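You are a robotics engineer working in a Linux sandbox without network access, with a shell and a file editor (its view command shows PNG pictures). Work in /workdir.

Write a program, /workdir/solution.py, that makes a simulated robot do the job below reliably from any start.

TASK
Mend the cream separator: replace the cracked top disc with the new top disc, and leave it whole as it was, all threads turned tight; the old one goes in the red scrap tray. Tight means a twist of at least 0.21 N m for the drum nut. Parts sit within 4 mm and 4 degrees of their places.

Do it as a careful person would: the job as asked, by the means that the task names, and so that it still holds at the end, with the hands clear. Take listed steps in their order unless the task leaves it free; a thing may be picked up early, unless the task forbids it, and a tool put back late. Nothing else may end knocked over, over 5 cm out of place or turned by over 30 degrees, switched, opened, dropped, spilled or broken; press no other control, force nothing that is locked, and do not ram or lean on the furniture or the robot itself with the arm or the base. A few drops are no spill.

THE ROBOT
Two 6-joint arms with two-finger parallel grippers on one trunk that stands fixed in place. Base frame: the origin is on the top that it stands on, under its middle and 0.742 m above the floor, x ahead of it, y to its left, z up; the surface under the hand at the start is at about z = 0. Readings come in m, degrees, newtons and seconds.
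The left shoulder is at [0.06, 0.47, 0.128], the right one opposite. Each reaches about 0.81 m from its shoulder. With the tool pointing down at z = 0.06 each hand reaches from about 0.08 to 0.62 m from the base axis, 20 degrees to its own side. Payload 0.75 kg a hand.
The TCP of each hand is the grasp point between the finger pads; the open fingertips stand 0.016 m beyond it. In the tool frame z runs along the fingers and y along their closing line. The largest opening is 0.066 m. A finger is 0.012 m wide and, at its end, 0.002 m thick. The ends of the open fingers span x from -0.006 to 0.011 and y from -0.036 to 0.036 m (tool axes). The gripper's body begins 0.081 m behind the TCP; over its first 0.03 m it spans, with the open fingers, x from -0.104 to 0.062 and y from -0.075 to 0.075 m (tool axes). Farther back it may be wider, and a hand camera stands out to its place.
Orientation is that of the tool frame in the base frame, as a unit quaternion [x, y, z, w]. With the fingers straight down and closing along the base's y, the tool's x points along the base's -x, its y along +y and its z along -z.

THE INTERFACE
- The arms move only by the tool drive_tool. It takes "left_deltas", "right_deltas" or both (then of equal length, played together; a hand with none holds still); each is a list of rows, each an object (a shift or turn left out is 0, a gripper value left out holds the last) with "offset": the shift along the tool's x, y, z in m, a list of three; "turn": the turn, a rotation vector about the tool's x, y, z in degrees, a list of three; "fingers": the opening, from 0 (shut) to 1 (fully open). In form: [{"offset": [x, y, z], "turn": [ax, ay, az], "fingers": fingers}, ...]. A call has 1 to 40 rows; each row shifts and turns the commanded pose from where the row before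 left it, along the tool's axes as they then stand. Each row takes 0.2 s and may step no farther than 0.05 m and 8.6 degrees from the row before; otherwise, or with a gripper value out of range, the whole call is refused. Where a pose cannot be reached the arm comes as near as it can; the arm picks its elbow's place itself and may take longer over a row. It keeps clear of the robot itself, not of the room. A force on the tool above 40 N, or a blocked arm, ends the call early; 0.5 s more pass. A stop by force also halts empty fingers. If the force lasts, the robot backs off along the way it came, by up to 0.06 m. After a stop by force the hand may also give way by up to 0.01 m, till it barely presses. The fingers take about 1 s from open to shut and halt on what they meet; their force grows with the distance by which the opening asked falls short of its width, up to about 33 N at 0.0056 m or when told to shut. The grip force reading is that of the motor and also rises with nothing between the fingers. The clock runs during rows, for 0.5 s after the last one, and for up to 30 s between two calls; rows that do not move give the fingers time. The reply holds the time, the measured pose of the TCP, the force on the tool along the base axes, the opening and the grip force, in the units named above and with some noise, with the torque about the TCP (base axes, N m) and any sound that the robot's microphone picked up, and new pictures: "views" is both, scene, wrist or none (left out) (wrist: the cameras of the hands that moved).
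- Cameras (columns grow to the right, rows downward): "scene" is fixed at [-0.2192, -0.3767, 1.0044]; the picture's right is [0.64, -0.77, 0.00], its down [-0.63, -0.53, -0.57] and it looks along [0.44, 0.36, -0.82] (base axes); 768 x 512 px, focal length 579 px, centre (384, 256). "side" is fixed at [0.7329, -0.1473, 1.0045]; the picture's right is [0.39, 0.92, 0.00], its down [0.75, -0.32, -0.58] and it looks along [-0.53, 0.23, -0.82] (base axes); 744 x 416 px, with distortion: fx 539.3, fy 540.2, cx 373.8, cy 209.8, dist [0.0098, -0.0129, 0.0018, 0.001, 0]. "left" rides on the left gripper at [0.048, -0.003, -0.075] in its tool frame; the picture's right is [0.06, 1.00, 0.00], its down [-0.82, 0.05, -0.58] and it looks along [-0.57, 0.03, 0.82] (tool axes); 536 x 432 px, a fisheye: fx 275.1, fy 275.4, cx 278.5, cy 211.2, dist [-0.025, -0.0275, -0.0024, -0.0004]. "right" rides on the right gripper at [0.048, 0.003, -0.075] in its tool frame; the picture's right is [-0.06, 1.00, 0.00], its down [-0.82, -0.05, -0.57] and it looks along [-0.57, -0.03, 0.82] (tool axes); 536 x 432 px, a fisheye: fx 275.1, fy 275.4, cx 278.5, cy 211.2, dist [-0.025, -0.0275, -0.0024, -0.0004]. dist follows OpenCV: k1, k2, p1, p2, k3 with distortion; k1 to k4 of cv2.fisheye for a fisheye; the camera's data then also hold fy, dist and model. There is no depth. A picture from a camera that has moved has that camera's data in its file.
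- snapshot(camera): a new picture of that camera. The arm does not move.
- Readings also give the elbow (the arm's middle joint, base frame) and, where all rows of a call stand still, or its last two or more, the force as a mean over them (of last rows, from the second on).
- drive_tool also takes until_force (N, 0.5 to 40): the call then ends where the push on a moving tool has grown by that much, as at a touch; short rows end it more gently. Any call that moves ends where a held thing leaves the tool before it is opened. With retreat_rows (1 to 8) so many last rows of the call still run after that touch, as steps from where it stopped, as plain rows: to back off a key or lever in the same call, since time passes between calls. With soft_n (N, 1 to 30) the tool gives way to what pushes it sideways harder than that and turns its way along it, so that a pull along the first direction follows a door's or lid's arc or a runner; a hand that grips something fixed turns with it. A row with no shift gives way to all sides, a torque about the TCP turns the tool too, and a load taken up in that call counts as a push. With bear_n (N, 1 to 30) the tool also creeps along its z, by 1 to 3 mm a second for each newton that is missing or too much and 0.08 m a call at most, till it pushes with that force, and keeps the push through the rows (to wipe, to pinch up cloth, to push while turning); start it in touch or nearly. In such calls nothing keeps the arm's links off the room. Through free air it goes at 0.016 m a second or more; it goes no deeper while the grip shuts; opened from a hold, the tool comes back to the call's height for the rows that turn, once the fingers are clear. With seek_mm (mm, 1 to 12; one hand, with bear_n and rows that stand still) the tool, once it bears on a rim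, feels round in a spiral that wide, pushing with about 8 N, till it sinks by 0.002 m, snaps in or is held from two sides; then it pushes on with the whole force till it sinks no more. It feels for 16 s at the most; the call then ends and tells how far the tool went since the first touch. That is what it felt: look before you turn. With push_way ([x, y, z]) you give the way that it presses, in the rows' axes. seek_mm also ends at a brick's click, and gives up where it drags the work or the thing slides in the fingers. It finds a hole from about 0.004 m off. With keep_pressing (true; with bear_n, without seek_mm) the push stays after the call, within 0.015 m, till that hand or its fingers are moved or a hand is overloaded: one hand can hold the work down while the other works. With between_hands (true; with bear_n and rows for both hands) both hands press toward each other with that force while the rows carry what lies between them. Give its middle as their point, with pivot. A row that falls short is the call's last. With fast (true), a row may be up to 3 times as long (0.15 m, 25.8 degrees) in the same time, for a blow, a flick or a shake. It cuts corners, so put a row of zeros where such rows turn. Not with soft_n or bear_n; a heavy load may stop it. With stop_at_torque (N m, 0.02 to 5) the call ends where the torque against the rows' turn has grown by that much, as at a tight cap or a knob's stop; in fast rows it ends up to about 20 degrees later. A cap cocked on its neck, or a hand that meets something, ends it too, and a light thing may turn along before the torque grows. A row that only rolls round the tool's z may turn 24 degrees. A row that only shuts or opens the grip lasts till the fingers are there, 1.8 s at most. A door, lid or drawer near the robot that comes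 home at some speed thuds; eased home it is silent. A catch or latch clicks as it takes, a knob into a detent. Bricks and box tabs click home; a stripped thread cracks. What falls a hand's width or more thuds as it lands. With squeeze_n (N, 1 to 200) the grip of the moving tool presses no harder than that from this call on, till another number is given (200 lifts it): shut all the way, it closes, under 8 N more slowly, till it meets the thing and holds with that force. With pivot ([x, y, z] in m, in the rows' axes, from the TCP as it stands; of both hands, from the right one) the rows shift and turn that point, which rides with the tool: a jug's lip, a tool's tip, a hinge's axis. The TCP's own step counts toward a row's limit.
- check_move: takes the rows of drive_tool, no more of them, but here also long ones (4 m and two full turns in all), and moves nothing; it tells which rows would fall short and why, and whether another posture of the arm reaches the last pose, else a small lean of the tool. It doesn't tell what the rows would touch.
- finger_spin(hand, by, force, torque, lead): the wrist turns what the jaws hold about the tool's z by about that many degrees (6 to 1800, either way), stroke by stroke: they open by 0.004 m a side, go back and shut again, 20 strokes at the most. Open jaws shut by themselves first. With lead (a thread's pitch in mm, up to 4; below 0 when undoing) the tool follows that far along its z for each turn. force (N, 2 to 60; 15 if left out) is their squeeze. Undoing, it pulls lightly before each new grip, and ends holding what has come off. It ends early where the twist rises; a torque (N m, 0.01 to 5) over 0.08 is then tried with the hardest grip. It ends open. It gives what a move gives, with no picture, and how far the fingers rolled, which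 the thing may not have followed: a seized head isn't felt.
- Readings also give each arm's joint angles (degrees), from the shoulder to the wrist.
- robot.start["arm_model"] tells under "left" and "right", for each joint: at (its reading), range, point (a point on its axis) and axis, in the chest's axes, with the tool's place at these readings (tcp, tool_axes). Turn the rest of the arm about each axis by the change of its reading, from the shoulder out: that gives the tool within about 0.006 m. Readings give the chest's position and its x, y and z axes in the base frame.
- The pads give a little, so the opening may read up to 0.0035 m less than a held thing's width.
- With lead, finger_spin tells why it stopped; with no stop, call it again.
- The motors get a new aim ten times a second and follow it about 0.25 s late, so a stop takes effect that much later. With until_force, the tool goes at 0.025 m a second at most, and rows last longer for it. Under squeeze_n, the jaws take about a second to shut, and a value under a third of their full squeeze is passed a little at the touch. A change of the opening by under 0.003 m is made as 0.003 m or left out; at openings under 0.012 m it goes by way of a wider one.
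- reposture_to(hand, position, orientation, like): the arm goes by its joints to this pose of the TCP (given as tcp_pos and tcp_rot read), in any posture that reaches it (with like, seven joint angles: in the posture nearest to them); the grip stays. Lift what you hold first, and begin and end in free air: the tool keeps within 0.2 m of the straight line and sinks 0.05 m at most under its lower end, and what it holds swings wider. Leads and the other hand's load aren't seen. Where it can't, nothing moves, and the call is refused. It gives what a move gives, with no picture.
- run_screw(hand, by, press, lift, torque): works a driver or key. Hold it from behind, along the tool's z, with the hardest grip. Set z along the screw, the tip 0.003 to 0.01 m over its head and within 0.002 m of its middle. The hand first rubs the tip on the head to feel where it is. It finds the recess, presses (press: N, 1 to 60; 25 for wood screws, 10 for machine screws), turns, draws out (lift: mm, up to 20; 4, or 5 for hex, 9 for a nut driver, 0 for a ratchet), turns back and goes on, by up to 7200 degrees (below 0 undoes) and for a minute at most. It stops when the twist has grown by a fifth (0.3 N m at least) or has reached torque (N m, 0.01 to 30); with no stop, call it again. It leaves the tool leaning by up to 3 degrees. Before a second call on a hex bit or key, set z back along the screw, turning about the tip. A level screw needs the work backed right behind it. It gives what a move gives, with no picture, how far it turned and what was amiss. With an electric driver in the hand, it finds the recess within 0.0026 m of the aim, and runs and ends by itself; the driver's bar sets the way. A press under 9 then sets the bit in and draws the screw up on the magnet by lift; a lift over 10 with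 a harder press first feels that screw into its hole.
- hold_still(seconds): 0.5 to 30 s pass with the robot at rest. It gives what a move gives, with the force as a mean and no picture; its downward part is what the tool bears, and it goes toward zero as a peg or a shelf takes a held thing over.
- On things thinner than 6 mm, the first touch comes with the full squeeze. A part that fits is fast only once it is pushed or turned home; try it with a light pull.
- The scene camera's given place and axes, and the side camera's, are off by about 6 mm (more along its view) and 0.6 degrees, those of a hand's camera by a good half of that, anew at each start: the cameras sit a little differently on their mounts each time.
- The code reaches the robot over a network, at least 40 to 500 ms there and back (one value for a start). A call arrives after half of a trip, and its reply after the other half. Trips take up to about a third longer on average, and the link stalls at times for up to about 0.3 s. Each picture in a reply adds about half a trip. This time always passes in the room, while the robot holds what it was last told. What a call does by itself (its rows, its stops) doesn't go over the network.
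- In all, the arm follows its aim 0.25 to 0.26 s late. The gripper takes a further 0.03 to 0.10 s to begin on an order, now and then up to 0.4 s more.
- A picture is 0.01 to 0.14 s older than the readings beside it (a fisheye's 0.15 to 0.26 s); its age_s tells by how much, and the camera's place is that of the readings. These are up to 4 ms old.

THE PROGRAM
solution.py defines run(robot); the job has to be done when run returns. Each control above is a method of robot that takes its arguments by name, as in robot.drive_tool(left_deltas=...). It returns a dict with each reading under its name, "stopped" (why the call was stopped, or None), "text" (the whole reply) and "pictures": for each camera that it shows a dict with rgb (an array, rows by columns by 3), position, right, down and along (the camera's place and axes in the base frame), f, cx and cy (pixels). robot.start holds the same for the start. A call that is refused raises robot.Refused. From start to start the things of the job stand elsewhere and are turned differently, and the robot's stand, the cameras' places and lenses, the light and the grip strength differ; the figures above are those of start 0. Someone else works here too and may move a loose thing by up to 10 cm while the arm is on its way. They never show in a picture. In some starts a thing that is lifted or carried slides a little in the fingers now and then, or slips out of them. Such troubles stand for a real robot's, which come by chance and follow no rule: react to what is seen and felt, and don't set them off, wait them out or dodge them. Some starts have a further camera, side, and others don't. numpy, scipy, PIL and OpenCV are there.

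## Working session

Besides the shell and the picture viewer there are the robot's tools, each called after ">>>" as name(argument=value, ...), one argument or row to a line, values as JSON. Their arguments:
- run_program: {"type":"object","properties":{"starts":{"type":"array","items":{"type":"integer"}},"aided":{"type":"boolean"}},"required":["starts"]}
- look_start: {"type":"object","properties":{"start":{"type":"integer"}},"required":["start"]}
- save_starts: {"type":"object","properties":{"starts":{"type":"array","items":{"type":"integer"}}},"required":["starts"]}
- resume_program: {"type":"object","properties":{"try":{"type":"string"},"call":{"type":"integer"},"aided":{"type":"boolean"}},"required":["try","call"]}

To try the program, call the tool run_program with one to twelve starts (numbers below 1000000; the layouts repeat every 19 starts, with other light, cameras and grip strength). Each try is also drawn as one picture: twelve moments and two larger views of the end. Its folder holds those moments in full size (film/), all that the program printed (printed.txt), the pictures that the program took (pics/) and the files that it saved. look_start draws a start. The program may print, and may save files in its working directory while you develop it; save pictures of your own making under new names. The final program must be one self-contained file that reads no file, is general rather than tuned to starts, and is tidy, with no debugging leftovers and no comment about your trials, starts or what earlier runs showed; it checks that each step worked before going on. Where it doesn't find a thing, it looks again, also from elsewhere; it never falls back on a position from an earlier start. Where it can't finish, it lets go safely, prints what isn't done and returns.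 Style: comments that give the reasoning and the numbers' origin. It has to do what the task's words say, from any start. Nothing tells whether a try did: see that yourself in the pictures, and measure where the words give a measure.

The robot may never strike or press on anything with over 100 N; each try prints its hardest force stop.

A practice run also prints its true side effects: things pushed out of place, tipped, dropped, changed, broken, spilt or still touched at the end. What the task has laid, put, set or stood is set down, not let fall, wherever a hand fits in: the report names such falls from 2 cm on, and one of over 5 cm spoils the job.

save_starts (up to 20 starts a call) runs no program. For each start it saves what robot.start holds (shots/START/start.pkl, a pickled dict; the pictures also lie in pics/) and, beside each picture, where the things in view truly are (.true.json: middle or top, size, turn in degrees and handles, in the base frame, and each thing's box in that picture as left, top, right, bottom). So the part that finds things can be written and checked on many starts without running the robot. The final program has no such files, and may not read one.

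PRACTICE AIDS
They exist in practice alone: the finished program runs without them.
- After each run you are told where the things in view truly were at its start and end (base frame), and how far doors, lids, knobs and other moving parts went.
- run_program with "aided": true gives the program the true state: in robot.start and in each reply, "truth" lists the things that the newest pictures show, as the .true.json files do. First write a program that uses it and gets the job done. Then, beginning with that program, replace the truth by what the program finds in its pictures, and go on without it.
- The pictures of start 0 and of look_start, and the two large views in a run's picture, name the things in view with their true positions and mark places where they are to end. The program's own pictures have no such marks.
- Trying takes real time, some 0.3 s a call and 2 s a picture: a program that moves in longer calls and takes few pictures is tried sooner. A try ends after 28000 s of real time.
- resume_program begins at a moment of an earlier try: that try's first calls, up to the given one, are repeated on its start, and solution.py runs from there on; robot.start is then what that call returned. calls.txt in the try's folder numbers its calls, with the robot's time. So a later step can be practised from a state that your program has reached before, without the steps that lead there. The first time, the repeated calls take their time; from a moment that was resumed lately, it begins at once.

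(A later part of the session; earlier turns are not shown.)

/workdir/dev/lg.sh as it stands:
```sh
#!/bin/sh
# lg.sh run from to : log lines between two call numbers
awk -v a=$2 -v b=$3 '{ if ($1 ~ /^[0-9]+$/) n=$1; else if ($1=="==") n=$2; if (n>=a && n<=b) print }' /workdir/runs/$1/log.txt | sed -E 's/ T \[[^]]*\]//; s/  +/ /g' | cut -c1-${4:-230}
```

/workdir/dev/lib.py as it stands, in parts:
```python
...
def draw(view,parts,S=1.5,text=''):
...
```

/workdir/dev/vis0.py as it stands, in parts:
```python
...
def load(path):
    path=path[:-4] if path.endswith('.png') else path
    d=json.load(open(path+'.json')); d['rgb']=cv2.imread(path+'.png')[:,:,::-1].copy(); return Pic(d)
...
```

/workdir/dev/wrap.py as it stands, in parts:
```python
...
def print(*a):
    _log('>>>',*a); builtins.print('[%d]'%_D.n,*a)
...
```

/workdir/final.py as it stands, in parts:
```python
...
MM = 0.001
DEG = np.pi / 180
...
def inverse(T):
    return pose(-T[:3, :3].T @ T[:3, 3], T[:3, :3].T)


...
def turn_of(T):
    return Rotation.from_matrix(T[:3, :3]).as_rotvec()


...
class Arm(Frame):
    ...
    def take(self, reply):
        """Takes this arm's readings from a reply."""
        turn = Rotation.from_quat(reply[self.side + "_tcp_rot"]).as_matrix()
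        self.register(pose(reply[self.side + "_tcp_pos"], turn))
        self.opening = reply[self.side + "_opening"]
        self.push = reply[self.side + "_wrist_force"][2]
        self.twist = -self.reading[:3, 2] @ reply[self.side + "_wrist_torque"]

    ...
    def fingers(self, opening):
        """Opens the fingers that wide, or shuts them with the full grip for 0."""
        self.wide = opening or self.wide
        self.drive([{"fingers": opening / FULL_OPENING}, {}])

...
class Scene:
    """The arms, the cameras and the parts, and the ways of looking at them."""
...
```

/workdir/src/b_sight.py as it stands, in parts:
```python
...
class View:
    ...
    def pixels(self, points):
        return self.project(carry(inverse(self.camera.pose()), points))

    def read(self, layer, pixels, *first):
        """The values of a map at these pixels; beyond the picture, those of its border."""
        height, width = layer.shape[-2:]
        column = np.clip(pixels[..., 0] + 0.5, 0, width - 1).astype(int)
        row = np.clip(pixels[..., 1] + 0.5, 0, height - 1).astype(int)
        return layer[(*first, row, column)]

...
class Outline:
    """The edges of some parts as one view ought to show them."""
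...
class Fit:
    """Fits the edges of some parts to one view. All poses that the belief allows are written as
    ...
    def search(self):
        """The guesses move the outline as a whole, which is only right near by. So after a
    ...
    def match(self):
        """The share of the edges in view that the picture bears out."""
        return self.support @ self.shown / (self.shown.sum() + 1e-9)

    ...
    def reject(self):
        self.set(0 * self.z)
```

>>> run_program(
  starts=[710007,630001,630002,630003],
  aided=true,
)

```text
start 710007: the program ran to its end; ended at 652 s after 350 calls; force stops 0; side effects: none; picture: runs/042_start710007/film.png
truly, at the start (base frame, m): new top disc middle [0.232, -0.192, 0.029], turned -169.0 degrees; skim milk spout middle [0.346, -0.03, 0.102], turned 110.0 degrees; cream spout middle [0.346, -0.079, 0.139], turned -110.0 degrees; milk bowl middle [0.355, -0.055, 0.193], turned -90.0 degrees; scrap top [0.27, -0.35, 0.016], turned -90.0 degrees; red scrap tray middle [0.27, -0.35, 0.026], turned -90.0 degrees; separator base middle [0.355, -0.055, 0.084], turned -90.0 degrees
truly, at the end (base frame, m): new top disc middle [0.232, -0.192, 0.029], turned -169.0 degrees; drum hood middle [0.355, -0.055, 0.123], turned -88.0 degrees; skim milk spout middle [0.427, 0.164, 0.032], turned 90.0 degrees; cream spout middle [0.399, -0.229, 0.036], turned 179.0 degrees; milk bowl middle [0.275, 0.246, 0.05], turned -89.0 degrees; drum nut middle [0.355, -0.055, 0.15], turned -88.0 degrees; scrap top [0.27, -0.35, 0.016], turned -90.0 degrees; red scrap tray middle [0.27, -0.35, 0.026], turned -90.0 degrees
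[26] INJECTED ('bowl', False, False)
[34] LOCATE bowl 3 51 [358. -53. 195.] tilt 6 true ([0.356, -0.056, 0.195], 6, 0)
[34] Looking again, since the grip on the bowl reads 3.5 mm.
[99] INJECTED ('yellow spout', False, False)
[106] LOCATE yellow spout 3 94 [358. -40. 141.] tilt 7 true ([0.343, -0.069, 0.139], 7, 0)
[106] Looking again, since the grip on the yellow spout reads 2.4 mm.
[159] INJECTED ('blue spout', False, False)
[168] LOCATE blue spout 3 46 [361. -52. 101.] tilt 0 true ([0.346, -0.031, 0.102], 0, 0)
[168] Looking again, since the grip on the blue spout reads 2.4 mm.
[221] INJECTED ('nut', False, np.False_)
[234] Looking again, since the grip on the nut reads 36.5 mm.
[251] Looking again, since the grip on the nut reads 36.7 mm.
[268] Looking again, since the grip on the nut reads 36.5 mm.
[286] Looking again, since the grip on the nut reads 37.0 mm.
[301] Looking again, since the grip on the nut reads 37.0 mm.
[316] Looking again, since the grip on the nut reads 36.5 mm.
[331] Looking again, since the grip on the nut reads 36.5 mm.
[346] Looking again, since the grip on the nut reads 36.5 mm.
[346] Giving up, since eight attempts in a row have failed.
[350] Not done, as these aren't in place: old disc, new disc, nut, blue spout, yellow spout, bowl.
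calls 350 clock 651.6 real 1090 cpu 251

start 630001: the program ran to its end; ended at 1546 s after 759 calls; force stops 0; side effects: none; picture: runs/042_start630001/film.png
truly, at the start (base frame, m): new top disc middle [0.329, -0.228, 0.029], turned -88.0 degrees; skim milk spout middle [0.346, -0.031, 0.102], turned 110.0 degrees; cream spout middle [0.346, -0.079, 0.139], turned -110.0 degrees; milk bowl middle [0.355, -0.055, 0.193], turned -90.0 degrees; scrap top [0.27, -0.35, 0.016], turned -90.0 degrees; red scrap tray middle [0.27, -0.35, 0.026], turned -90.0 degrees; separator base middle [0.355, -0.055, 0.084], turned -90.0 degrees
truly, at the end (base frame, m): drum hood middle [0.355, -0.055, 0.123], turned -87.0 degrees; skim milk spout middle [0.345, -0.031, 0.102], turned 110.0 degrees; cream spout middle [0.347, -0.08, 0.139], turned -110.0 degrees; milk bowl middle [0.356, -0.055, 0.193], turned -96.0 degrees; drum nut middle [0.355, -0.055, 0.15], turned 163.0 degrees; cracked top disc middle [0.272, -0.35, 0.033], turned -99.0 degrees; scrap top [0.27, -0.35, 0.016], turned -90.0 degrees; red scrap tray middle [0.27, -0.35, 0.026], turned -90.0 degrees
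[26] INJECTED ('bowl', False, False)
[34] LOCATE bowl 3 81 [361. -60. 195.] tilt 2 true ([0.355, -0.054, 0.195], 3, 0)
[34] Looking again, since the grip on the bowl reads 1.5 mm.
[76] INJECTED ('yellow spout', False, False)
[84] LOCATE yellow spout 3 87 [360. -53. 138.] tilt 0 true ([0.348, -0.077, 0.139], 0, 0)
[84] Looking again, since the grip on the yellow spout reads 2.7 mm.
[241] INJECTED ('nut', False, np.True_)
[248] LOCATE nut 3 27 [357. -54. 160.] tilt 0 true ([0.355, -0.055, 0.16], 0, 0)
[248] Looking again, since the grip on the nut reads 26.8 mm.
[325] INJECTED ('old disc', False, False)
[326] Looking again, since the grip on the old disc reads 24.0 mm.
[413] INJECTED ('hood', True, False)
[421] LOCATE hood 3 60 [ 444. -200.   33.] tilt 0 true ([0.441, -0.2, 0.033], 0, 0)
[421] Looking again, since the grip on the hood reads 37.0 mm.
[433] LOCATE hood 3 50 [ 365. -203.   33.] tilt 0 true ([0.362, -0.203, 0.033], 0, 0)
[433] Looking again, since the hood doesn't show where it was.
[480] INJECTED ('nut', True, np.False_)
[488] LOCATE nut 3 34 [ 250. -199.   18.] tilt 0 true ([0.247, -0.199, 0.018], 0, 0)
[488] Looking again, since the grip on the nut reads 26.8 mm.
[649] INJECTED ('yellow spout', True, False)
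[657] LOCATE yellow spout 3 60 [319. 251.  35.] tilt 0 true ([0.34, 0.238, 0.036], 0, 0)
[657] Looking again, since the grip on the yellow spout reads 3.2 mm.
[709] INJECTED ('bowl', True, False)
[717] LOCATE bowl 3 79 [ 441. -357.   50.] tilt 0 true ([0.438, -0.357, 0.05], 0, 0)
[717] Looking again, since the grip on the bowl reads 1.5 mm.
[759] The separator is mended.
calls 759 clock 1546.2 real 2443 cpu 453

start 630002: the program ran to its end; ended at 1288 s after 741 calls; force stops 0; side effects: none; picture: runs/042_start630002/film.png
truly, at the start (base frame, m): new top disc middle [0.127, -0.126, 0.024], turned 156.0 degrees; skim milk spout middle [0.296, 0.019, 0.102], turned 110.0 degrees; cream spout middle [0.296, -0.029, 0.139], turned -110.0 degrees; milk bowl middle [0.305, -0.005, 0.193], turned -90.0 degrees; scrap top [0.22, -0.3, 0.016], turned -90.0 degrees; red scrap tray middle [0.22, -0.3, 0.026], turned -90.0 degrees; separator base middle [0.305, -0.005, 0.084], turned -90.0 degrees; separator leaflet middle [0.575, 0.215, 0.133], turned -90.0 degrees
truly, at the end (base frame, m): skim milk spout middle [0.296, 0.02, 0.102], turned 110.0 degrees; cream spout middle [0.295, -0.031, 0.139], turned -110.0 degrees; milk bowl middle [0.304, -0.007, 0.193], turned -90.0 degrees; cracked top disc middle [0.219, -0.3, 0.033], turned -134.0 degrees; scrap top [0.22, -0.3, 0.016], turned -90.0 degrees; red scrap tray middle [0.22, -0.3, 0.026], turned -90.0 degrees; separator leaflet middle [0.575, 0.215, 0.133], turned -90.0 degrees
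[63] INJECTED ('yellow spout', False, False)
[70] LOCATE yellow spout 3 96 [306.   0. 138.] tilt 0 true ([0.298, -0.028, 0.139], 0, 0)
[70] Looking again, since the grip on the yellow spout reads 2.3 mm.
[114] INJECTED ('blue spout', False, False)
[122] LOCATE blue spout 3 85 [307.  -1. 102.] tilt 0 true ([0.297, 0.02, 0.102], 0, 0)
[122] Looking again, since the grip on the blue spout reads 2.3 mm.
[304] INJECTED ('old disc', False, False)
[305] Looking again, since the grip on the old disc reads 25.1 mm.
[448] INJECTED ('nut', True, np.False_)
[456] LOCATE nut 3 37 [ 303. -167.   18.] tilt 0 true ([0.306, -0.169, 0.018], 0, 0)
[456] Looking again, since the grip on the nut reads 27.1 mm.
[587] INJECTED ('blue spout', True, False)
[594] LOCATE blue spout 3 73 [211. 208.  32.] tilt 0 true ([0.204, 0.229, 0.032], 0, 0)
[594] Looking again, since the grip on the blue spout reads 2.3 mm.
[643] INJECTED ('yellow spout', True, False)
[651] LOCATE yellow spout 3 94 [ 373. -289.   36.] tilt 0 true ([0.365, -0.313, 0.036], 0, 0)
[651] Looking again, since the grip on the yellow spout reads 2.3 mm.
[741] The separator is mended.
calls 741 clock 1288.1 real 2166 cpu 379

start 630003: the program ran to its end; ended at 1473 s after 855 calls; force stops 0; side effects: none; picture: runs/042_start630003/film.png
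truly, at the start (base frame, m): new top disc middle [0.236, -0.162, 0.029], turned 148.0 degrees; skim milk spout middle [0.296, 0.019, 0.102], turned 110.0 degrees; cream spout middle [0.296, -0.029, 0.139], turned -110.0 degrees; milk bowl middle [0.305, -0.005, 0.193], turned -90.0 degrees; scrap top [0.22, -0.3, 0.016], turned -90.0 degrees; red scrap tray middle [0.22, -0.3, 0.026], turned -90.0 degrees; separator base middle [0.305, -0.005, 0.084], turned -90.0 degrees
truly, at the end (base frame, m): skim milk spout middle [0.295, 0.018, 0.102], turned 110.0 degrees; cream spout middle [0.296, -0.031, 0.139], turned -110.0 degrees; milk bowl middle [0.304, -0.006, 0.193], turned -82.0 degrees; cracked top disc middle [0.22, -0.3, 0.033], turned -105.0 degrees; scrap top [0.22, -0.3, 0.016], turned -90.0 degrees; red scrap tray middle [0.22, -0.3, 0.026], turned -90.0 degrees; separator leaflet middle [0.583, 0.183, 0.133], turned -91.0 degrees
[29] INJECTED ('bowl', False, False)
[37] LOCATE bowl 3 58 [307.  -0. 192.] tilt 0 true ([0.305, 0.0, 0.193], 0, 0)
[37] Looking again, since the grip on the bowl reads 3.2 mm.
[80] INJECTED ('yellow spout', False, False)
[87] LOCATE yellow spout 3 84 [308.  -6. 138.] tilt 0 true ([0.294, -0.026, 0.139], 0, 0)
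[87] Looking again, since the grip on the yellow spout reads 2.3 mm.
[130] INJECTED ('blue spout', False, False)
[138] LOCATE blue spout 3 69 [307.  -8. 102.] tilt 0 true ([0.298, 0.019, 0.102], 0, 0)
[138] Looking again, since the grip on the blue spout reads 2.3 mm.
[181] INJECTED ('nut', False, np.False_)
[182] Looking again, since the grip on the nut reads 28.9 mm.
[306] INJECTED ('hood', False, False)
[307] Looking again, since the grip on the hood reads 37.1 mm.
[389] INJECTED ('new disc', True, False)
[397] LOCATE new disc 3 36 [ 237. -165.   28.] tilt 0 true ([0.236, -0.162, 0.029], 0, 0)
[397] Looking again, since the grip on the new disc reads 25.0 mm.
[444] INJECTED ('hood', True, False)
[452] LOCATE hood 3 42 [ 391. -132.   33.] tilt 0 true ([0.391, -0.13, 0.033], 0, 0)
[452] Looking again, since the grip on the hood reads 37.1 mm.
[503] Looking again, since the nut has slipped out of the fingers.
[510] LOCATE nut 3 22 [ 273. -205.   26.] tilt 87 true ([0.272, -0.202, 0.026], 90, 0)
[543] LOCATE nut 3 0 [ 194. -101.   28.] tilt 49 true ([0.195, -0.105, 0.018], 0, 0)
[548] LOCATE nut 2 19 [ 195. -108.   18.] tilt 0 true ([0.195, -0.105, 0.018], 0, 0)
[797] Looking again, since the left hand doesn't get to its place.
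[800] The base has been moved.
[855] The separator is mended.
calls 855 clock 1473.0 real 2364 cpu 465
```

```bash
cd /workdir && sh dev/lg.sh 042_start710007 222 234 200 | grep -v "PIPE" | head -70; ls runs/042_start710007/ov | sed -n 1,8p; ls runs/042_start710007/pics | grep png | head -12
```

```text
 222 438s r 2 d [0 0 0] [0 0 0] 0.0 -> [359.1 -69.7 142.7] F [-2.4, -4.4, 0.4] op 37.0 33.6 j 156.0 
 == 222 stroke right 
 223 441s r 38 d [ 0. 0. -1.5] [ 0. 0. -300.] -> [383.3 -81.9 143.8] F [1.5, 1.4, 0.8] op 0.0 25.3 j 80.6 stopped in row 10 (right hand): the held thing left the tool; the commanded pose is now the me
 == 224 sight right nut
 see hand True 69/0.81/n445/z5.5 base [360.6 -59.4 11.8] tilt 0.1 yaw 1.4 [err [ 6. -4. -0.] tilt 0 yaw -88.0] 
 nut [359.1 -59.5 143.8] tilt 0.1 yaw 1.8 [err [ 4. -4. -0.] tilt 0 yaw -88.0]
 NUT -0.0 None 0.02
 == 224 grip_nut right 
 == 224 reach right nut 
 225 443s r 2 d [0 0 0] [0 0 0] 0.6969696969696969 -> [383.4 -81.8 143.5] F [2.6, 1.9, 0.6] op 46.4 0.0 j 80.8 
 == 225 travel right 
 226 445s r 3 d [ -0.9 -0.4 -31.8] [0. 0. 0.1] -> [382.4 -82.1 174.1] F [-2.4, -3.0, -1.5] op 46.4 0.1 j 80.7 
 227 448s r 12 d [ 19.5 -10.9 2.4] [ 1.3 0.1 72.4] -> [363.2 -70.3 175.1] F [-0.8, -1.2, 0.4] op 46.4 0.0 j 155.3 
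 == 228 sight right nut
 see hand True 79/0.83/n448/z4.6 base [358.2 -60.2 11.8] tilt 0.1 yaw 1.4 [err [ 3. -5. -0.] tilt 0 yaw -88.0] 
 nut [358.1 -60.2 143.7] tilt 0.1 yaw 1.9 [err [ 3. -5. -0.] tilt 0 yaw -88.0]
 == 228 align right nut 
 229 451s r 7 d [ 0.1 -5.1 9.5] [0. 0. 0.6] {'until_force': 10} -> [359.8 -68. 161.9] F [2.3, 3.0, 1.3] op 46.4 0.1 j 156.7 
 == 230 sight right nut
 see hand True 89/0.81/n475/z1.1 base [358.3 -60.3 11.8] tilt 0.1 yaw 1.4 [err [ 3. -5. -0.] tilt 0 yaw -88.0] 
 nut [358. -60.2 143.8] tilt 0.1 yaw 1.9 [err [ 3. -5. -0.] tilt 0 yaw -88.0]
 miss [-1.6 -1.4 1.4] 0.4 deg True
 231 454s r 6 d [-1.4 -1.2 9.7] [-0. 0.2 -0.4] {'until_force': 10} -> [358.5 -69.5 147.9] F [3.4, 3.8, 1.4] op 46.4 0.1 j 156.5 
 232 455s r 4 d [-0.3 -0.3 4.1] [-0.3 0.5 -0.2] {'until_force': 10} -> [357.5 -69.5 142.2] F [3.3, 4.1, 0.8] op 46.4 0.2 j 156.5 
 lower left -1.7
 == 232 align right nut 
 == 233 sight right nut
 see hand True 90/0.80/n533/z1.1 base [358.4 -60.2 11.8] tilt 0.1 yaw 1.4 [err [ 3. -5. -0.] tilt 0 yaw -88.0] 
 nut [358.2 -60. 143.7] tilt 0.1 yaw 1.9 [err [ 3. -5. -0.] tilt 0 yaw -88.0]
 miss [ 0.6 -0.2 1.2] 0.4 deg True
 == 233 shut right nut
 234 458s r 2 d [0 0 0] [0 0 0] 0.0 -> [358.6 -70. 142.5] F [5.1, 7.1, 0.0] op 36.5 31.7 j 156.7 
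 == 234 captive nut
>>> Looking again, since the grip on the nut reads 36.5 mm.
 == 234 take_stock
 == 234 go_home left
0014_scene.jpg
0014_side.jpg
0021_left.jpg
0023_left.jpg
0026_left.jpg
0038_scene.jpg
0038_side.jpg
0041_left.jpg
000_left.png
000_right.png
000_scene.png
000_side.png
001_left.png
003_left.png
005_right.png
008_right.png
010_scene.png
011_side.png
012_scene.png
013_side.png
```

```bash
cd /workdir && export OMP_NUM_THREADS=1 OPENBLAS_NUM_THREADS=1 && cat > dev/cal.py <<'EOF'
"""cal.py run... : replays the finger calibration"""
exec(open('/workdir/dev/lib.py').read())
def head(run,n=9):
    out=[]
    with open(run+'/log.pkl','rb') as f:
        while len(out)<n: out.append(pickle.load(f))
    return out
def calibrate(run,draw=None):
    L=head(run)
    class R:
        start=L[0][2]; n=0; Refused=KeyError
        def snapshot(s,camera): s.n+=1; assert L[s.n][0]=='snapshot'; return L[s.n][2]
        def drive_tool(s,**k): s.n+=1; assert L[s.n][0]=='drive'; return L[s.n][2]
    sc=Scene(R()); res=[]
    osee=sc.see
    def see(view,parts,least=0.5):
        fit=Fit(view,parts).search(); m=fit.match(); z=np.linalg.norm(fit.z)
        if draw is not None:
            o=Outline(view,parts); im=view.rgb.copy(); im=np.uint8(255*(im/255.)**0.5)
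            for u,v in o.pixels[o.open]: im[int(v+.5),int(u+.5)]=(0,255,0)
            draw.append(im[::-1,::-1,::-1])
        fit.reject(); r=osee(view,parts,least); a=view.camera.parent; d=inverse(a.mount)@a.camera.local
        res.append('%s m%.2f z%.1f %s %s'%(a.side[0],m,z,(d[:3,3]/MM).round(1),(turn_of(d)/DEG).round(1))); return r
    sc.see=see
    for arm in sc.arms.values():
        sc.calibrate(arm); arm.fingers(20*MM); sc.calibrate(arm); arm.take(sc.robot.drive_tool())
    return res,sc
if __name__=='__main__':
    for run in sys.argv[1:]:
        ims=[] if len(sys.argv)==2 else None
        print(run[5:],' | '.join(calibrate(run,ims)[0]))
        if ims: cv2.imwrite('/workdir/v/a.png',cv2.resize(np.vstack([np.hstack(ims[:2]),np.hstack(ims[2:])]),None,fx=1.5,fy=1.5,interpolation=cv2.INTER_CUBIC))
EOF
python dev/cal.py runs/042_start710007
```

```text
042_start710007 l m0.98 z1.5 [ 0.1 -0.2  3.4] [-0.2  0.3  0.1] | l m0.96 z0.3 [ 0.1 -0.2  3.4] [-0.2  0.3  0. ] | r m0.86 z1.9 [-2.3 -3.   3.4] [0.2 0.  0.2] | r m0.71 z5.3 [-3.1 -2.6  3.1] [0.2 0.2 0.2]
```

View /workdir/v/a.png

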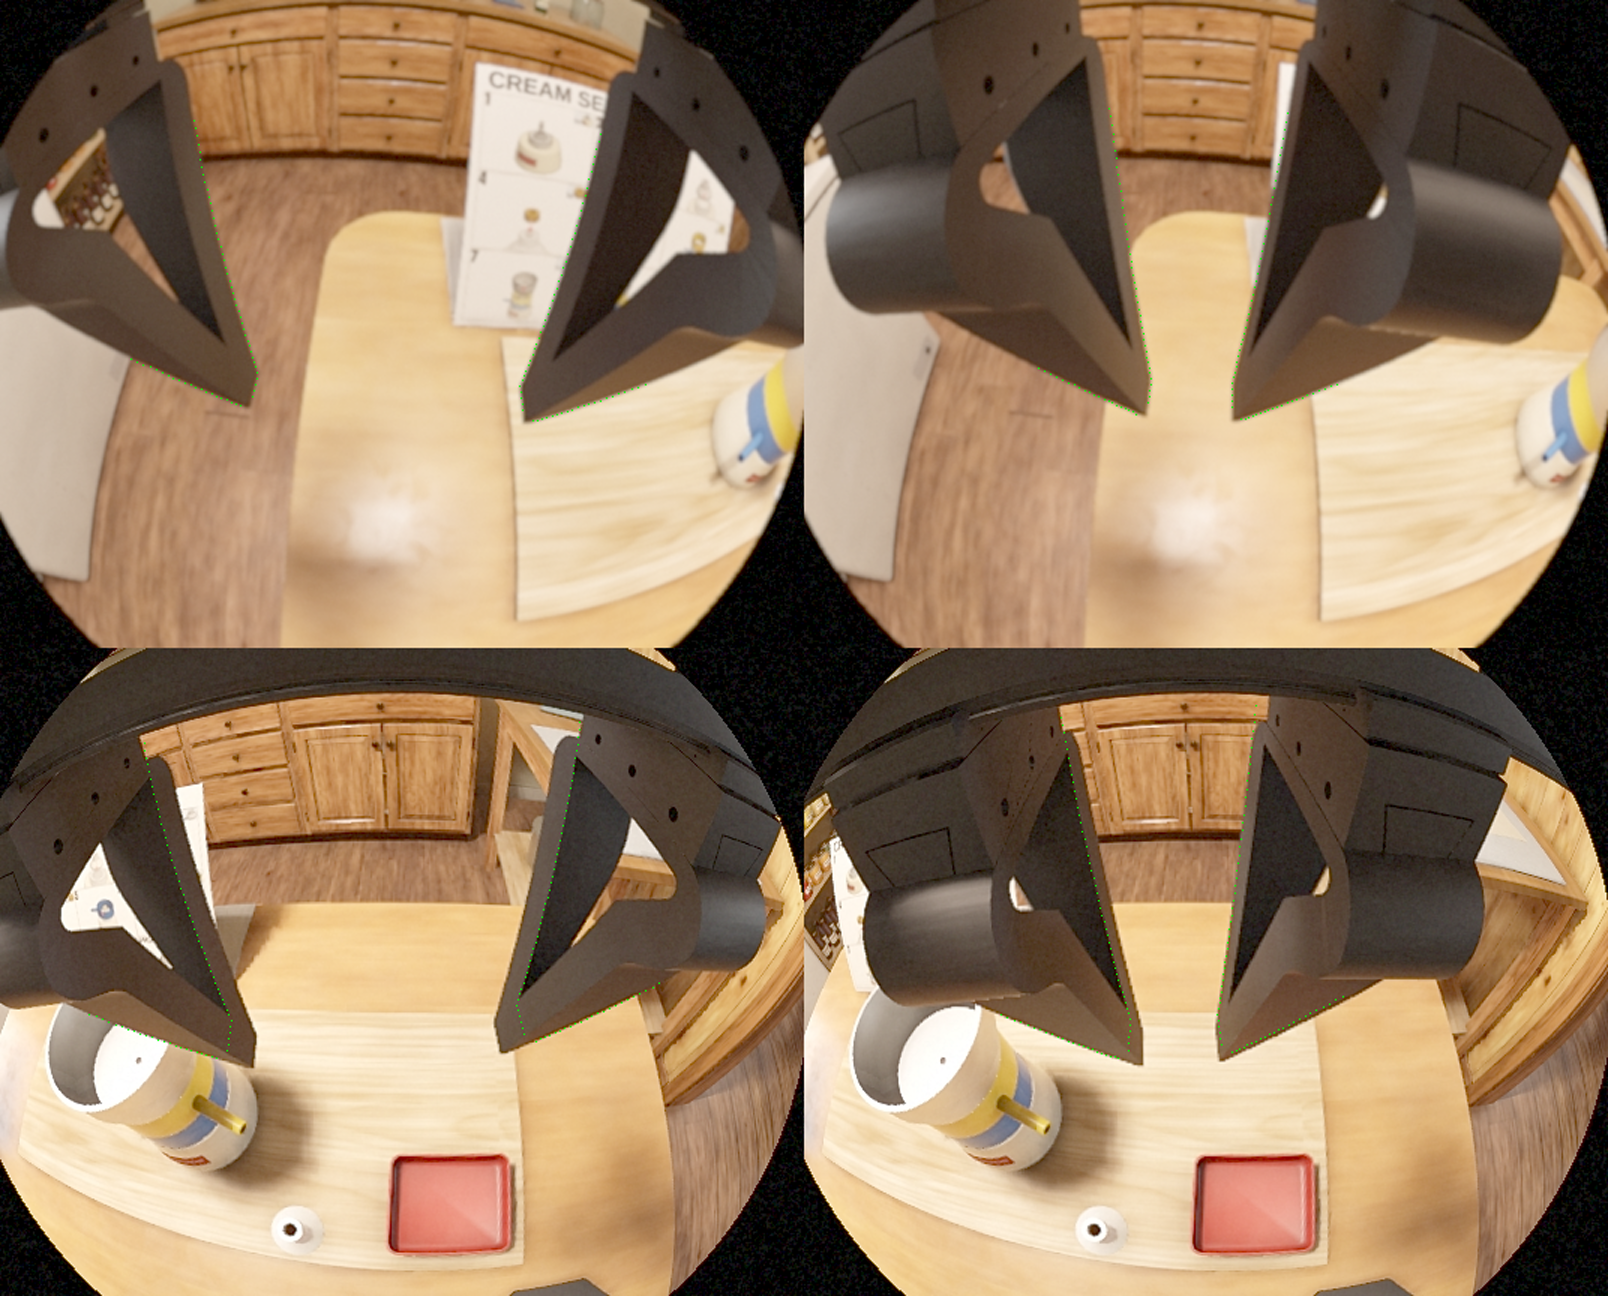

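```bash
cd /workdir && export OMP_NUM_THREADS=1 OPENBLAS_NUM_THREADS=1 && cat > dev/cal2.py <<'EOF'
import sys,re
argv=sys.argv[1:]; __name__='x'
exec(open('/workdir/dev/cal.py').read())
seen={}
for r in sorted(glob.glob('/workdir/runs/0[2-4][0-9]_*/log.pkl')):
    d=os.path.dirname(r); n=d.split('start')[1]
    if os.path.basename(d)>='025' and os.path.getsize(r)>5e6: seen[n]=d
runs=sorted(seen.values())[int(argv[0])::2]
for d in runs:
    try: print(os.path.basename(d),' | '.join(calibrate(d)[0]),flush=True)
    except Exception as e: print(os.path.basename(d),'ERR',repr(e)[:60],flush=True)
EOF
(python dev/cal2.py 0 > /tmp/c0.txt & python dev/cal2.py 1 > /tmp/c1.txt; wait); cat > /tmp/cs.py <<'EOF'
import re,numpy as np
rows=[]
for l in open('/tmp/c0.txt').readlines()+open('/tmp/c1.txt').readlines():
    if 'ERR' in l: print(l.strip()); continue
    p=l.split('|')
    for k in (0,2):
        a=[float(x) for x in re.findall(r'-?\d+\.\d*',p[k])]; b=[float(x) for x in re.findall(r'-?\d+\.\d*',p[k+1])]
        rows.append((l.split()[0],k,a,b))
A=np.array([r[2] for r in rows]); B=np.array([r[3] for r in rows]); np.set_printoptions(precision=2,suppress=True)
print(len(rows),'m1',np.percentile(A[:,0],[0,1,5,50]),'m2',np.percentile(B[:,0],[0,1,5,50]),'z2',np.percentile(B[:,1],[50,95,99,100]))
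print('sd',B[:,2:].std(0),'min',B[:,2:].min(0),'max',B[:,2:].max(0))
for r in sorted(rows,key=lambda r:min(r[2][0],r[3][0]))[:6]: print(r)
EOF
python /tmp/cs.py
```

```text
160 m1 [0.86 0.91 0.93 0.97] m2 [0.71 0.91 0.92 0.96] z2 [0.5  1.   1.24 5.3 ]
sd [2.16 2.18 4.23 0.16 0.2  0.2 ] min [ -7.2  -5.8 -11.6  -0.5  -0.5  -0.6] max [ 5.3  6.1 12.8  0.4  0.5  0.6]
('042_start710007', 2, [0.86, 1.9, -2.3, -3.0, 3.4, 0.2, 0.0, 0.2], [0.71, 5.3, -3.1, -2.6, 3.1, 0.2, 0.2, 0.2])
('030_start600004', 2, [0.91, 0.9, -0.1, 0.8, -2.1, -0.0, -0.0, 0.2], [0.9, 0.5, 0.0, 0.8, -2.2, -0.0, -0.1, 0.2])
('025_start200010', 2, [0.95, 1.9, 4.3, 3.4, 1.4, 0.1, -0.0, -0.1], [0.91, 0.6, 4.3, 3.4, 1.3, 0.1, 0.0, -0.0])
('026_start300007', 2, [0.98, 1.1, 0.7, 0.8, 3.3, 0.0, -0.2, 0.0], [0.91, 0.7, 0.7, 0.7, 3.2, 0.0, -0.2, 0.1])
('032_start600008', 2, [0.95, 2.5, 2.7, 6.0, -1.7, 0.3, -0.2, -0.0], [0.91, 0.5, 2.8, 6.1, -1.7, 0.3, -0.3, -0.0])
('040_start610001', 0, [0.94, 1.3, -0.5, 0.7, 4.3, -0.2, 0.1, 0.0], [0.91, 1.3, -0.6, 0.7, 4.1, -0.2, 0.2, 0.0])
```

```bash
cd /workdir; ls; cat src/e_scene.py
```

```text
build.sh
cases
dev
final.py
pics
runs
shots
solution.py
solution_037.py
solution_041.py
src
src_015
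src_016
src_019
src_023
src_025
src_026
src_028
src_029
src_030
src_032
src_033
src_034
src_036
src_040
src_041
src_042
start0
v


# ------------------------------------------------------------------ finding things

BOARD_TOP = 12 * MM
TRAY_FLOOR = 4 * MM
BOARD_HALF = np.array([0.16, 0.38])
# Each part's seat on the whole separator: its height in mm and its heading in degrees.
SEATS = {"old disc": (90, 0), "hood": (90, 0), "nut": (132, 0),
         "blue spout": (70, 110), "yellow spout": (103, -110), "bowl": (143, 0)}
THREAD = 10.5 * MM              # how far the nut rises before it is free
ALL_ROUND = turns(3)
PIPE_CONTRAST = 0.35            # a pipe in view gives 0.6 to 1, other things seldom over 0.25
# The table is searched in tiles, so small that a part looks alike all over each.
TILE = 0.08
TILES = np.array([(x, y, BOARD_TOP) for x in np.arange(0.1, 0.55, TILE) for y in np.arange(-0.44, 0.45, TILE)])
# The ways in which a fallen part may lean or lie, about 15 degrees apart.
ASKEW = [pose(turn=tilt * DEG * turn[:3, 0]) for tilt in (*range(0, 121, 15), 180)
         for turn in turns(int(15 / max(np.sin(tilt * DEG), 0.04)))]


class Scene:
    """The arms, the cameras and the parts, and the ways of looking at them."""

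    def __init__(self, robot):
        self.robot, self.belief = robot, Belief()
        self.arms = {side: Arm(robot, self.belief, side) for side in ("left", "right")}
        self.fixed = {name: Frame(self.belief, camera_pose(picture), spread(6, 9, 0.6, 0.6))
                      for name, picture in robot.start["pictures"].items() if name not in self.arms}
        self.parts = {name: Part(self.belief, name, body, PIPES.get(name, ())) for name, body in SHAPES.items()}
        self.base, self.board, self.tray = (self.parts[name] for name in ("base", "board", "tray"))
        self.seats = {}
        for name, (height, heading) in SEATS.items():
            seat = pose(height * MM * UP, heading * DEG * UP)
            self.seats[name] = Frame(self.belief, seat, spread(0, 0, 0, 0.7), self.base)
            self.parts[name].reset(np.eye(4), spread(0.7, 0.2, 0.1, 0), self.seats[name])
        self.seats["new disc"] = self.seats["old disc"]
        self.spouts = [self.parts["blue spout"], self.parts["yellow spout"]]

    def family(self, frame):
        return [part for part in self.belief.parts if part.rides_on(frame)]

    def bodies(self, frame):
        return [part.body for part in self.family(frame)]

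    def loose(self):
        """The things that stand on the table by themselves, as far as they have been found."""
        return [part for part in self.belief.parts if part.parent is None and part is not self.board and part.found()]

    def stands(self, part):
        """Whether a loose part stands on its foot, if only aslant over the board's edge."""
        return tilt_of(part.pose()) < 22 * DEG and part.pose()[2, 3] < BOARD_TOP + 15 * MM

    def toppled(self, part):
        """Whether one of the small parts lies on its side. They tip over at 60 to 68 degrees."""
        return not HANDLING[part.name].radius and tilt_of(part.pose()) > 60 * DEG

    def jostle(self):
        """Admits that a touch may have pushed the separator, and the spouts on it within their play."""
        self.base.loosen(spread(0.6, 0, 0, 0))
        for spout in self.spouts:
            if spout.rides_on(self.base):
                spout.loosen(spread(0.7, 0, 0, 1.5))

    # -- pictures

    def picture(self, camera):
        return self.robot.snapshot(camera=camera)["pictures"][camera]

    def fixed_views(self):
        """New pictures from the fixed cameras, with the arms blanked out."""
        views = [View(self.picture(name), camera) for name, camera in self.fixed.items()]
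        for view in views:
            for ball in np.vstack([arm.bulk() for arm in self.arms.values()]):
                radius = view.focal[0] * ball[3] / np.linalg.norm(ball[:3] - view.camera.pose()[:3, 3])
                cv2.circle(view.open, np.int32(view.pixels(ball[:3])), int(radius), 0, -1)
        return views

    def hand_view(self, arm, masked=True):
        """A new picture from a hand's camera, with the lens's dark rim and the fingers blanked out."""
        picture = self.picture(arm.side)
        arm.register(camera_pose(picture) @ inverse(arm.mount))
        view = View(picture, arm.camera)
        height, width = view.open.shape
        rows, columns = np.mgrid[:height, :width]
        view.open[np.hypot(columns - view.centre[0], rows - view.centre[1]) > 1.01 * view.focal[0]] = 0
        for sign, border in ((1, width), (-1, 0)) if masked else ():
            corners = (FINGER_SHADOW + [0, arm.opening / 2, 0]) * [1, sign, 1]
            line = view.pixels(carry(arm.pose(), np.concatenate(np.linspace(corners[:-1], corners[1:], 4, axis=1))))
            shadow = np.vstack([line, (border, line[-1, 1]), (border, height), (line[0, 0], height)])
            cv2.fillPoly(view.open, [np.int32(shadow)], 0)
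        return view

    def calibrate(self, arm):
        """Finds the hand's camera from how it sees the fingers."""
        edges = [Wire((np.array(edge) + [0, arm.opening / 2 / MM, 0]) * [1, sign, 1], closed=False)
                 for edge in FINGER_EDGES for sign in (1, -1)]
        fingers = Part(self.belief, "fingers", edges)
        fingers.reset(np.eye(4), spread(0.15, 0.15, 0, 0), arm)
        self.see(self.hand_view(arm, masked=False), [fingers])
        self.belief.parts.remove(fingers)

    def see(self, view, parts, least=0.5):
        """Corrects the belief by this view, if at least that share of the parts' edges shows."""
        fit = Fit(view, parts).search()
        seen = fit.shown.sum() > 10 and fit.match() > least
        fit.accept() if seen else fit.reject()
        return seen

    def follow(self, view, part, doubts, only=None, least=0.45):
        """Sees a part with all that rides on it, allowing for ever more movement until it fits.
        A fit that needs more freedom has to be clearly better than the one before. The pipes are
        left out: among so many edges they count too little to be sure of, yet would fix the heading.
        Returns whether it fits, or None where too little of it is in sight."""
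        saved, best = self.belief.save(), (-np.inf, 0, None)
        for doubt in doubts:
            self.belief.restore(saved)
            part.loosen(doubt)
            fit = Fit(view, only or self.bodies(part)).search()
            fit.accept()
            if fit.shown.sum() > 10 and fit.score > best[0] + 2:
                best = fit.score, fit.match(), self.belief.save()
            if best[1] > max(least, 0.65) or fit.shown.sum() <= 10:
                break
        self.belief.restore(best[2] if best[1] > least else saved)
        return best[2] and bool(best[1] > least)

    def pipe_contrast(self, view, spout):
        """For each of the turns ALL_ROUND, how much more the pipe's strip in the picture has the
        spout's colour than the strips 12 degrees to either side."""
        axis = carry(spout.pipe.shapes[0].place, np.outer(np.linspace(12, 48, 5) * MM, UP))
        points = np.vstack([carry(spout.pose() @ turn, axis) for turn in ALL_ROUND])
        seen = view.clear(points, [part.body for part in self.belief.parts])
        share = np.where(seen, view.tinted(view.pixels(points), *TINTS[spout.name]), np.nan).reshape(len(ALL_ROUND), -1)
        return np.nan_to_num(share - np.fmax(np.roll(share, 4, 0), np.roll(share, -4, 0))).mean(1)

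    def see_pipes(self, view):
        """A spout's ring fits however it is turned, so its heading is found from its pipe alone:
        by its edges where it is believed to be, or else by its colour and then by its edges."""
        for spout in self.spouts:
            if self.follow(view, spout, [0, spread(0, 0, 0, 5)], [spout.pipe], least=0.7):
                continue
            saved, contrast = self.belief.save(), self.pipe_contrast(view, spout)
            if contrast.max() > PIPE_CONTRAST:
                turn = ALL_ROUND[contrast.argmax()]
                spout.hand_to(spout.parent, turn)
                if not self.follow(view, spout, [spread(0, 0, 0, 5)], [spout.pipe], least=0.6):
                    self.belief.restore(saved)
                elif abs(heading_of(turn)) > 15 * DEG:
                    raise Mishap(f"the {spout.name} points another way")

    def orient(self, views):
        """Turns the separator so that the pipes on it lie where their colours show. Returns whether they do."""
        spouts = [spout for spout in self.spouts if spout.rides_on(self.base)]
        contrasts = [self.pipe_contrast(view, spout) for view in views for spout in spouts]
        if contrasts:
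            self.base.hand_to(None, ALL_ROUND[np.argmax(sum(contrasts))])
        return not contrasts or np.max(sum(contrasts)) > PIPE_CONTRAST

    def see_board(self):
        """The separator stands in the middle of its board."""
        self.board.reset(pose(-BOARD_TOP * UP), spread(10, 0, 0, 3), self.base)
        self.board.hand_to(None)
        for view in self.fixed_views():
            self.see(view, [self.board], least=0.3)

    # -- searching

    def backdrop(self, view, part):
        """The edges of all else that has been found, as they would show without this part."""
        here, part.local = part.local, pose(-9 * UP)
        outline = Outline(view, [other.body for other in self.belief.parts if other.found() or other is part])
        part.local = here
        return outline

    def scan(self, view, part, tiles, stances, reach):
        """Slides the part's outline over the table in each stance, and returns the best poses that
        lie apart. Edges that belong to other things don't count."""
        edges, known = view.edge_map(3), self.backdrop(view, part)
        taken = np.zeros(edges.shape, np.uint8)
        for pixel, way in zip(known.pixels[known.open], known.bins[known.open]):
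            cv2.circle(taken[way], np.int32(pixel), 4, 1, -1)
        edges = np.where(taken, np.minimum(edges, 0), edges)
        steps = np.arange(-reach, reach + MM, 5 * MM)
        shifts = np.array([(x, y, 0) for x in steps for y in steps])
        found, part.parent = [], None
        for tile in tiles:
            for stance in stances:
                part.local = pose(tile) @ stance
                outline = Outline(view, self.bodies(part))
                some = slice(None, None, len(outline.points) // 300 + 1)
                pixels = view.pixels(outline.points[some] + shifts[:, None])
                weights = outline.weights[some] / (outline.weights[some].sum() + 20)
                scores = view.read(edges, pixels, outline.bins[some]) @ weights
                found.append((scores.max(), pose(shifts[scores.argmax()]) @ part.local))
        best = []
        for _, T in sorted(found, key=lambda item: -item[0])[:200]:
            if all(np.linalg.norm((T - other)[:3, 2:] * [0.04, 1]) > 0.02 for other in best):
                best.append(T)
        return best

    def overhang(self, T):
        """How far a place lies beyond the board's edge; negative on the board."""
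        return np.max(np.abs(carry(inverse(self.board.pose()), T[:3, 3])[:2]) - BOARD_HALF)

    def footing(self, part, T):
        """For a part that stands about there: its pose, the doubt of that, and the frame that both are given in."""
        if self.tray.found() and RADIUS[part.name] < 40 * MM and apart(T, self.tray.pose()) < 45 * MM:
            return lifted(inverse(self.tray.pose()) @ T, TRAY_FLOOR), spread(15, 0.3, 0.1, 6), self.tray
        if part is self.base or self.overhang(T) < -10 * MM:
            return T, spread(15, 0.3, 0.1, 6), None
        return raised(T, -BOARD_TOP / 2), spread(15, 5, 9, 6), None      # on the table, or aslant over the board's edge

    def plausible(self, view, part):
        """No part stands inside another or in the leaflet. A spout's edges have its colour (a quarter
        of them or more), and the tray is red: its hue is below 20 degrees, that of the wood above."""
        T = part.pose()
        if part is self.base:
            return True
        if carry(inverse(self.board.pose()), T[:3, 3])[0] > BOARD_HALF[0]:
            return False
        if self.stands(part) and any(apart(T, other.pose()) < 0.8 * (RADIUS[part.name] + RADIUS[other.name])
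                                     for other in self.loose() if not part.rides_on(other)):
            return False
        if part in self.spouts:
            outline = Outline(view, [part.body])
            return np.nansum(view.tinted(outline.pixels, *TINTS[part.name])) > 0.15 * outline.open.sum()
        inside = view.pixels(carry(T, [(x, y, 0.02) for x in (-0.04, 0, 0.04) for y in (-0.035, 0, 0.035)]))
        hue, saturation, _ = view.colours(cv2.cvtColor(view.rgb, cv2.COLOR_RGB2HSV), inside)
        return part is not self.tray or np.mean(((hue <= 10) | (hue > 170)) & (saturation > 90)) > 0.6

    def borrowed(self, view, part):
        """Round things are easily seen in each other's edges. This is the share of the part's edges that the other
        things would show without it, too: up to three quarters where it sits on them, nearly all for a phantom."""
        own, rest = Outline(view, self.bodies(part)), self.backdrop(view, part)
        close = np.linalg.norm(own.pixels[:, None] - rest.pixels, axis=2) < 3
        same = close & (np.abs(own.normals @ rest.normals.T) > 0.9)
        return np.average(same.any(1), weights=own.weights * own.open + 1e-9)

    def standing(self, view, part, within=np.inf):
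        """The likeliest upright poses of a part by one view, up to that far from where it was.
        Each comes with its doubt and the frame that both are given in."""
        last, seat, found = part.pose(), self.seats.get(part.name), []
        tiles = TILES[np.linalg.norm(TILES[:, :2] - last[:2, 3], axis=1) < within + 0.7 * TILE]
        stances = turns(15)[:12] if part is self.tray else [pose(turn=heading_of(last) * UP)]
        for T in self.scan(view, part, tiles, stances, TILE / 2):
            part.reset(*self.footing(part, T))
            if len(found) < 5 and self.plausible(view, part):
                found.append(self.footing(part, T))
        if part is self.tray:                   # it is nearly square, so it may fit crosswise too
            found = [(self.scan(view, part, [T[:3, 3]], turns(5)[:36], 5 * MM)[0], *rest) for T, *rest in found]
            found += [(T @ turns(90)[1], *rest) for T, *rest in found]
        # A lost part may have fallen on its seat, true or askew. Only a hand's camera tells that for sure.
        if seat and view.fisheye and within == np.inf:
            T = pose(THREAD * UP * (part.name == "nut"), heading_of(inverse(seat.pose()) @ last) * UP)
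            leans = [0 * UP] + [30 * DEG * turn[:3, 0] for turn in turns(45) if not HANDLING[part.name].radius]
            found.append((T, spread(1.5, 1, 0.5, 6), seat))
            found += [(T @ pose(8 * MM * UP, lean), spread(6, 6, 8, 6), seat) for lean in leans]
        return found

    def fallen(self, view, part, stances):
        """The likeliest poses of a part that touches the board in one of these stances, near where it fell."""
        tiles = TILES[np.linalg.norm(TILES[:, :2] - part.fell_at[:2, 3], axis=1) < 0.25]
        rims, middle = part.shapes[0].corners, HEIGHT[part.name] / 2 * UP
        stances = [lifted(T @ pose(-middle), np.max(rims @ [np.sin(tilt_of(T)), -T[2, 2]])) for T in stances]
        return [(T, carry(T, middle)) for T in self.scan(view, part, tiles, stances, TILE / 2)[:8]]

    def lying(self, view, part):
        """The same as standing, for a part that has rolled onto its side or its head."""
        tilts = HANDLING[part.name].lies, 180
        stances = [pose(turn=tilt * DEG * turn[:3, 0]) for tilt in tilts for turn in turns(12)]
        return [(T, seen_from(T, spread(8, 1.5, 3, 8, middle)), None) for T, middle in self.fallen(view, part, stances)]

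    def leaning(self, view, part):
        """The same for a part that leans on the separator or lies on its shoulder. It may be
        nearer to the camera than the scan over the board has it."""
        found = []
        for T, middle in self.fallen(view, part, ASKEW):
            nearer = np.r_[0.05 * (view.camera.pose()[:3, 3] - middle), 0, 0, 0]
            found.append((T, seen_from(T, spread(6, 6, 8, 8, middle) + np.outer(nearer, nearer)), None))
        return found

    def find(self, part, views, candidates, least=0.0):
        """Searches the views for the part, and takes the pose that all of them together bear out best. Where a
        hand looks, its arm hides things from the fixed cameras, so these only serve as witnesses.
        Returns the score, or 0 where no pose scores more than the least. The wide parts have so many
        edges that they score about 20 or more, while a phantom of theirs gets little over half of that."""
        wide = part.name in HANDLING and HANDLING[part.name].radius > 0
        saved, best = self.belief.save(), (max(least, 15 * wide), None)
        for view in views[:1] if views[0].fisheye else views:
            for candidate in candidates(view, part):
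                self.belief.restore(saved)
                part.reset(*candidate)
                score = self.witness(part, [view] + [other for other in views if other is not view])
                if score > best[0] and self.plausible(view, part) and self.borrowed(view, part) < 0.82:
                    best = score, self.belief.save()
            self.belief.restore(saved)
        self.belief.restore(best[1] or saved)
        return best[0] if best[1] else 0

    def locate(self, part, views):
        """Finds a part standing. After a fall it may lie or lean too, but the more freedom that leaves, the
        better it has to fit: chance scores up to 13 there, and a true lean some twice as much as the rest."""
        score = self.find(part, views, self.standing)
        for candidates, margin in () if part.fell_at is None else ((self.lying, 1.2), (self.leaning, 1.5)):
            score = self.find(part, views, candidates, margin * max(score, 10)) or score
        return score

    def witness(self, part, views):
        """Fits a part that was just found in the first view to all views, and adds up how well that goes.
        Over a whole table, chance matches nearly two thirds of an outline, so it takes more than that. A rim
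        seen edge-on fits any straight line, so half of the edges have to show in every direction, too."""
        score = 0
        for view in views:
            fit = Fit(view, self.bodies(part)).search()
            sure = fit.match() > 0.66 and fit.weakest > 0.5 and fit.framed > 0.3
            if fit.shown.sum() > 12 and (sure if view is views[0] else fit.match() > 0.5):
                fit.accept()
                score += fit.score
            else:
                fit.reject()
                if view is views[0] or view.fisheye and fit.shown.sum() > 60:
                    return 0
        return score if part is not self.base or self.orient(views) else 0

    def missing(self, part, views):
        """Whether some view ought to show the part about where it is believed to be, and none does."""
        saved, matches = self.belief.save(), []
        for view in views:
            part.loosen(spread(4, 0, 0, 0))         # fixed cameras and hands never quite agree
            fit = Fit(view, self.bodies(part)).search()
            matches += [fit.match()] * bool(fit.shown.sum() > 15)
            self.belief.restore(saved)
        return bool(matches) and max(matches) < 0.55

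    def moved(self):
        """Checks with the fixed cameras that the loose things stand where they did. Returns those that don't."""
        views, moved = self.fixed_views(), []
        for part in self.loose():
            before = part.pose()[:3, 3]
            if self.missing(part, views) and self.find(part, views, partial(self.standing, within=0.12)):
                moved += [part] * bool(np.linalg.norm(part.pose()[:3, 3] - before) > 15 * MM)
        for view in views:
            self.see_pipes(view)
        return moved
```

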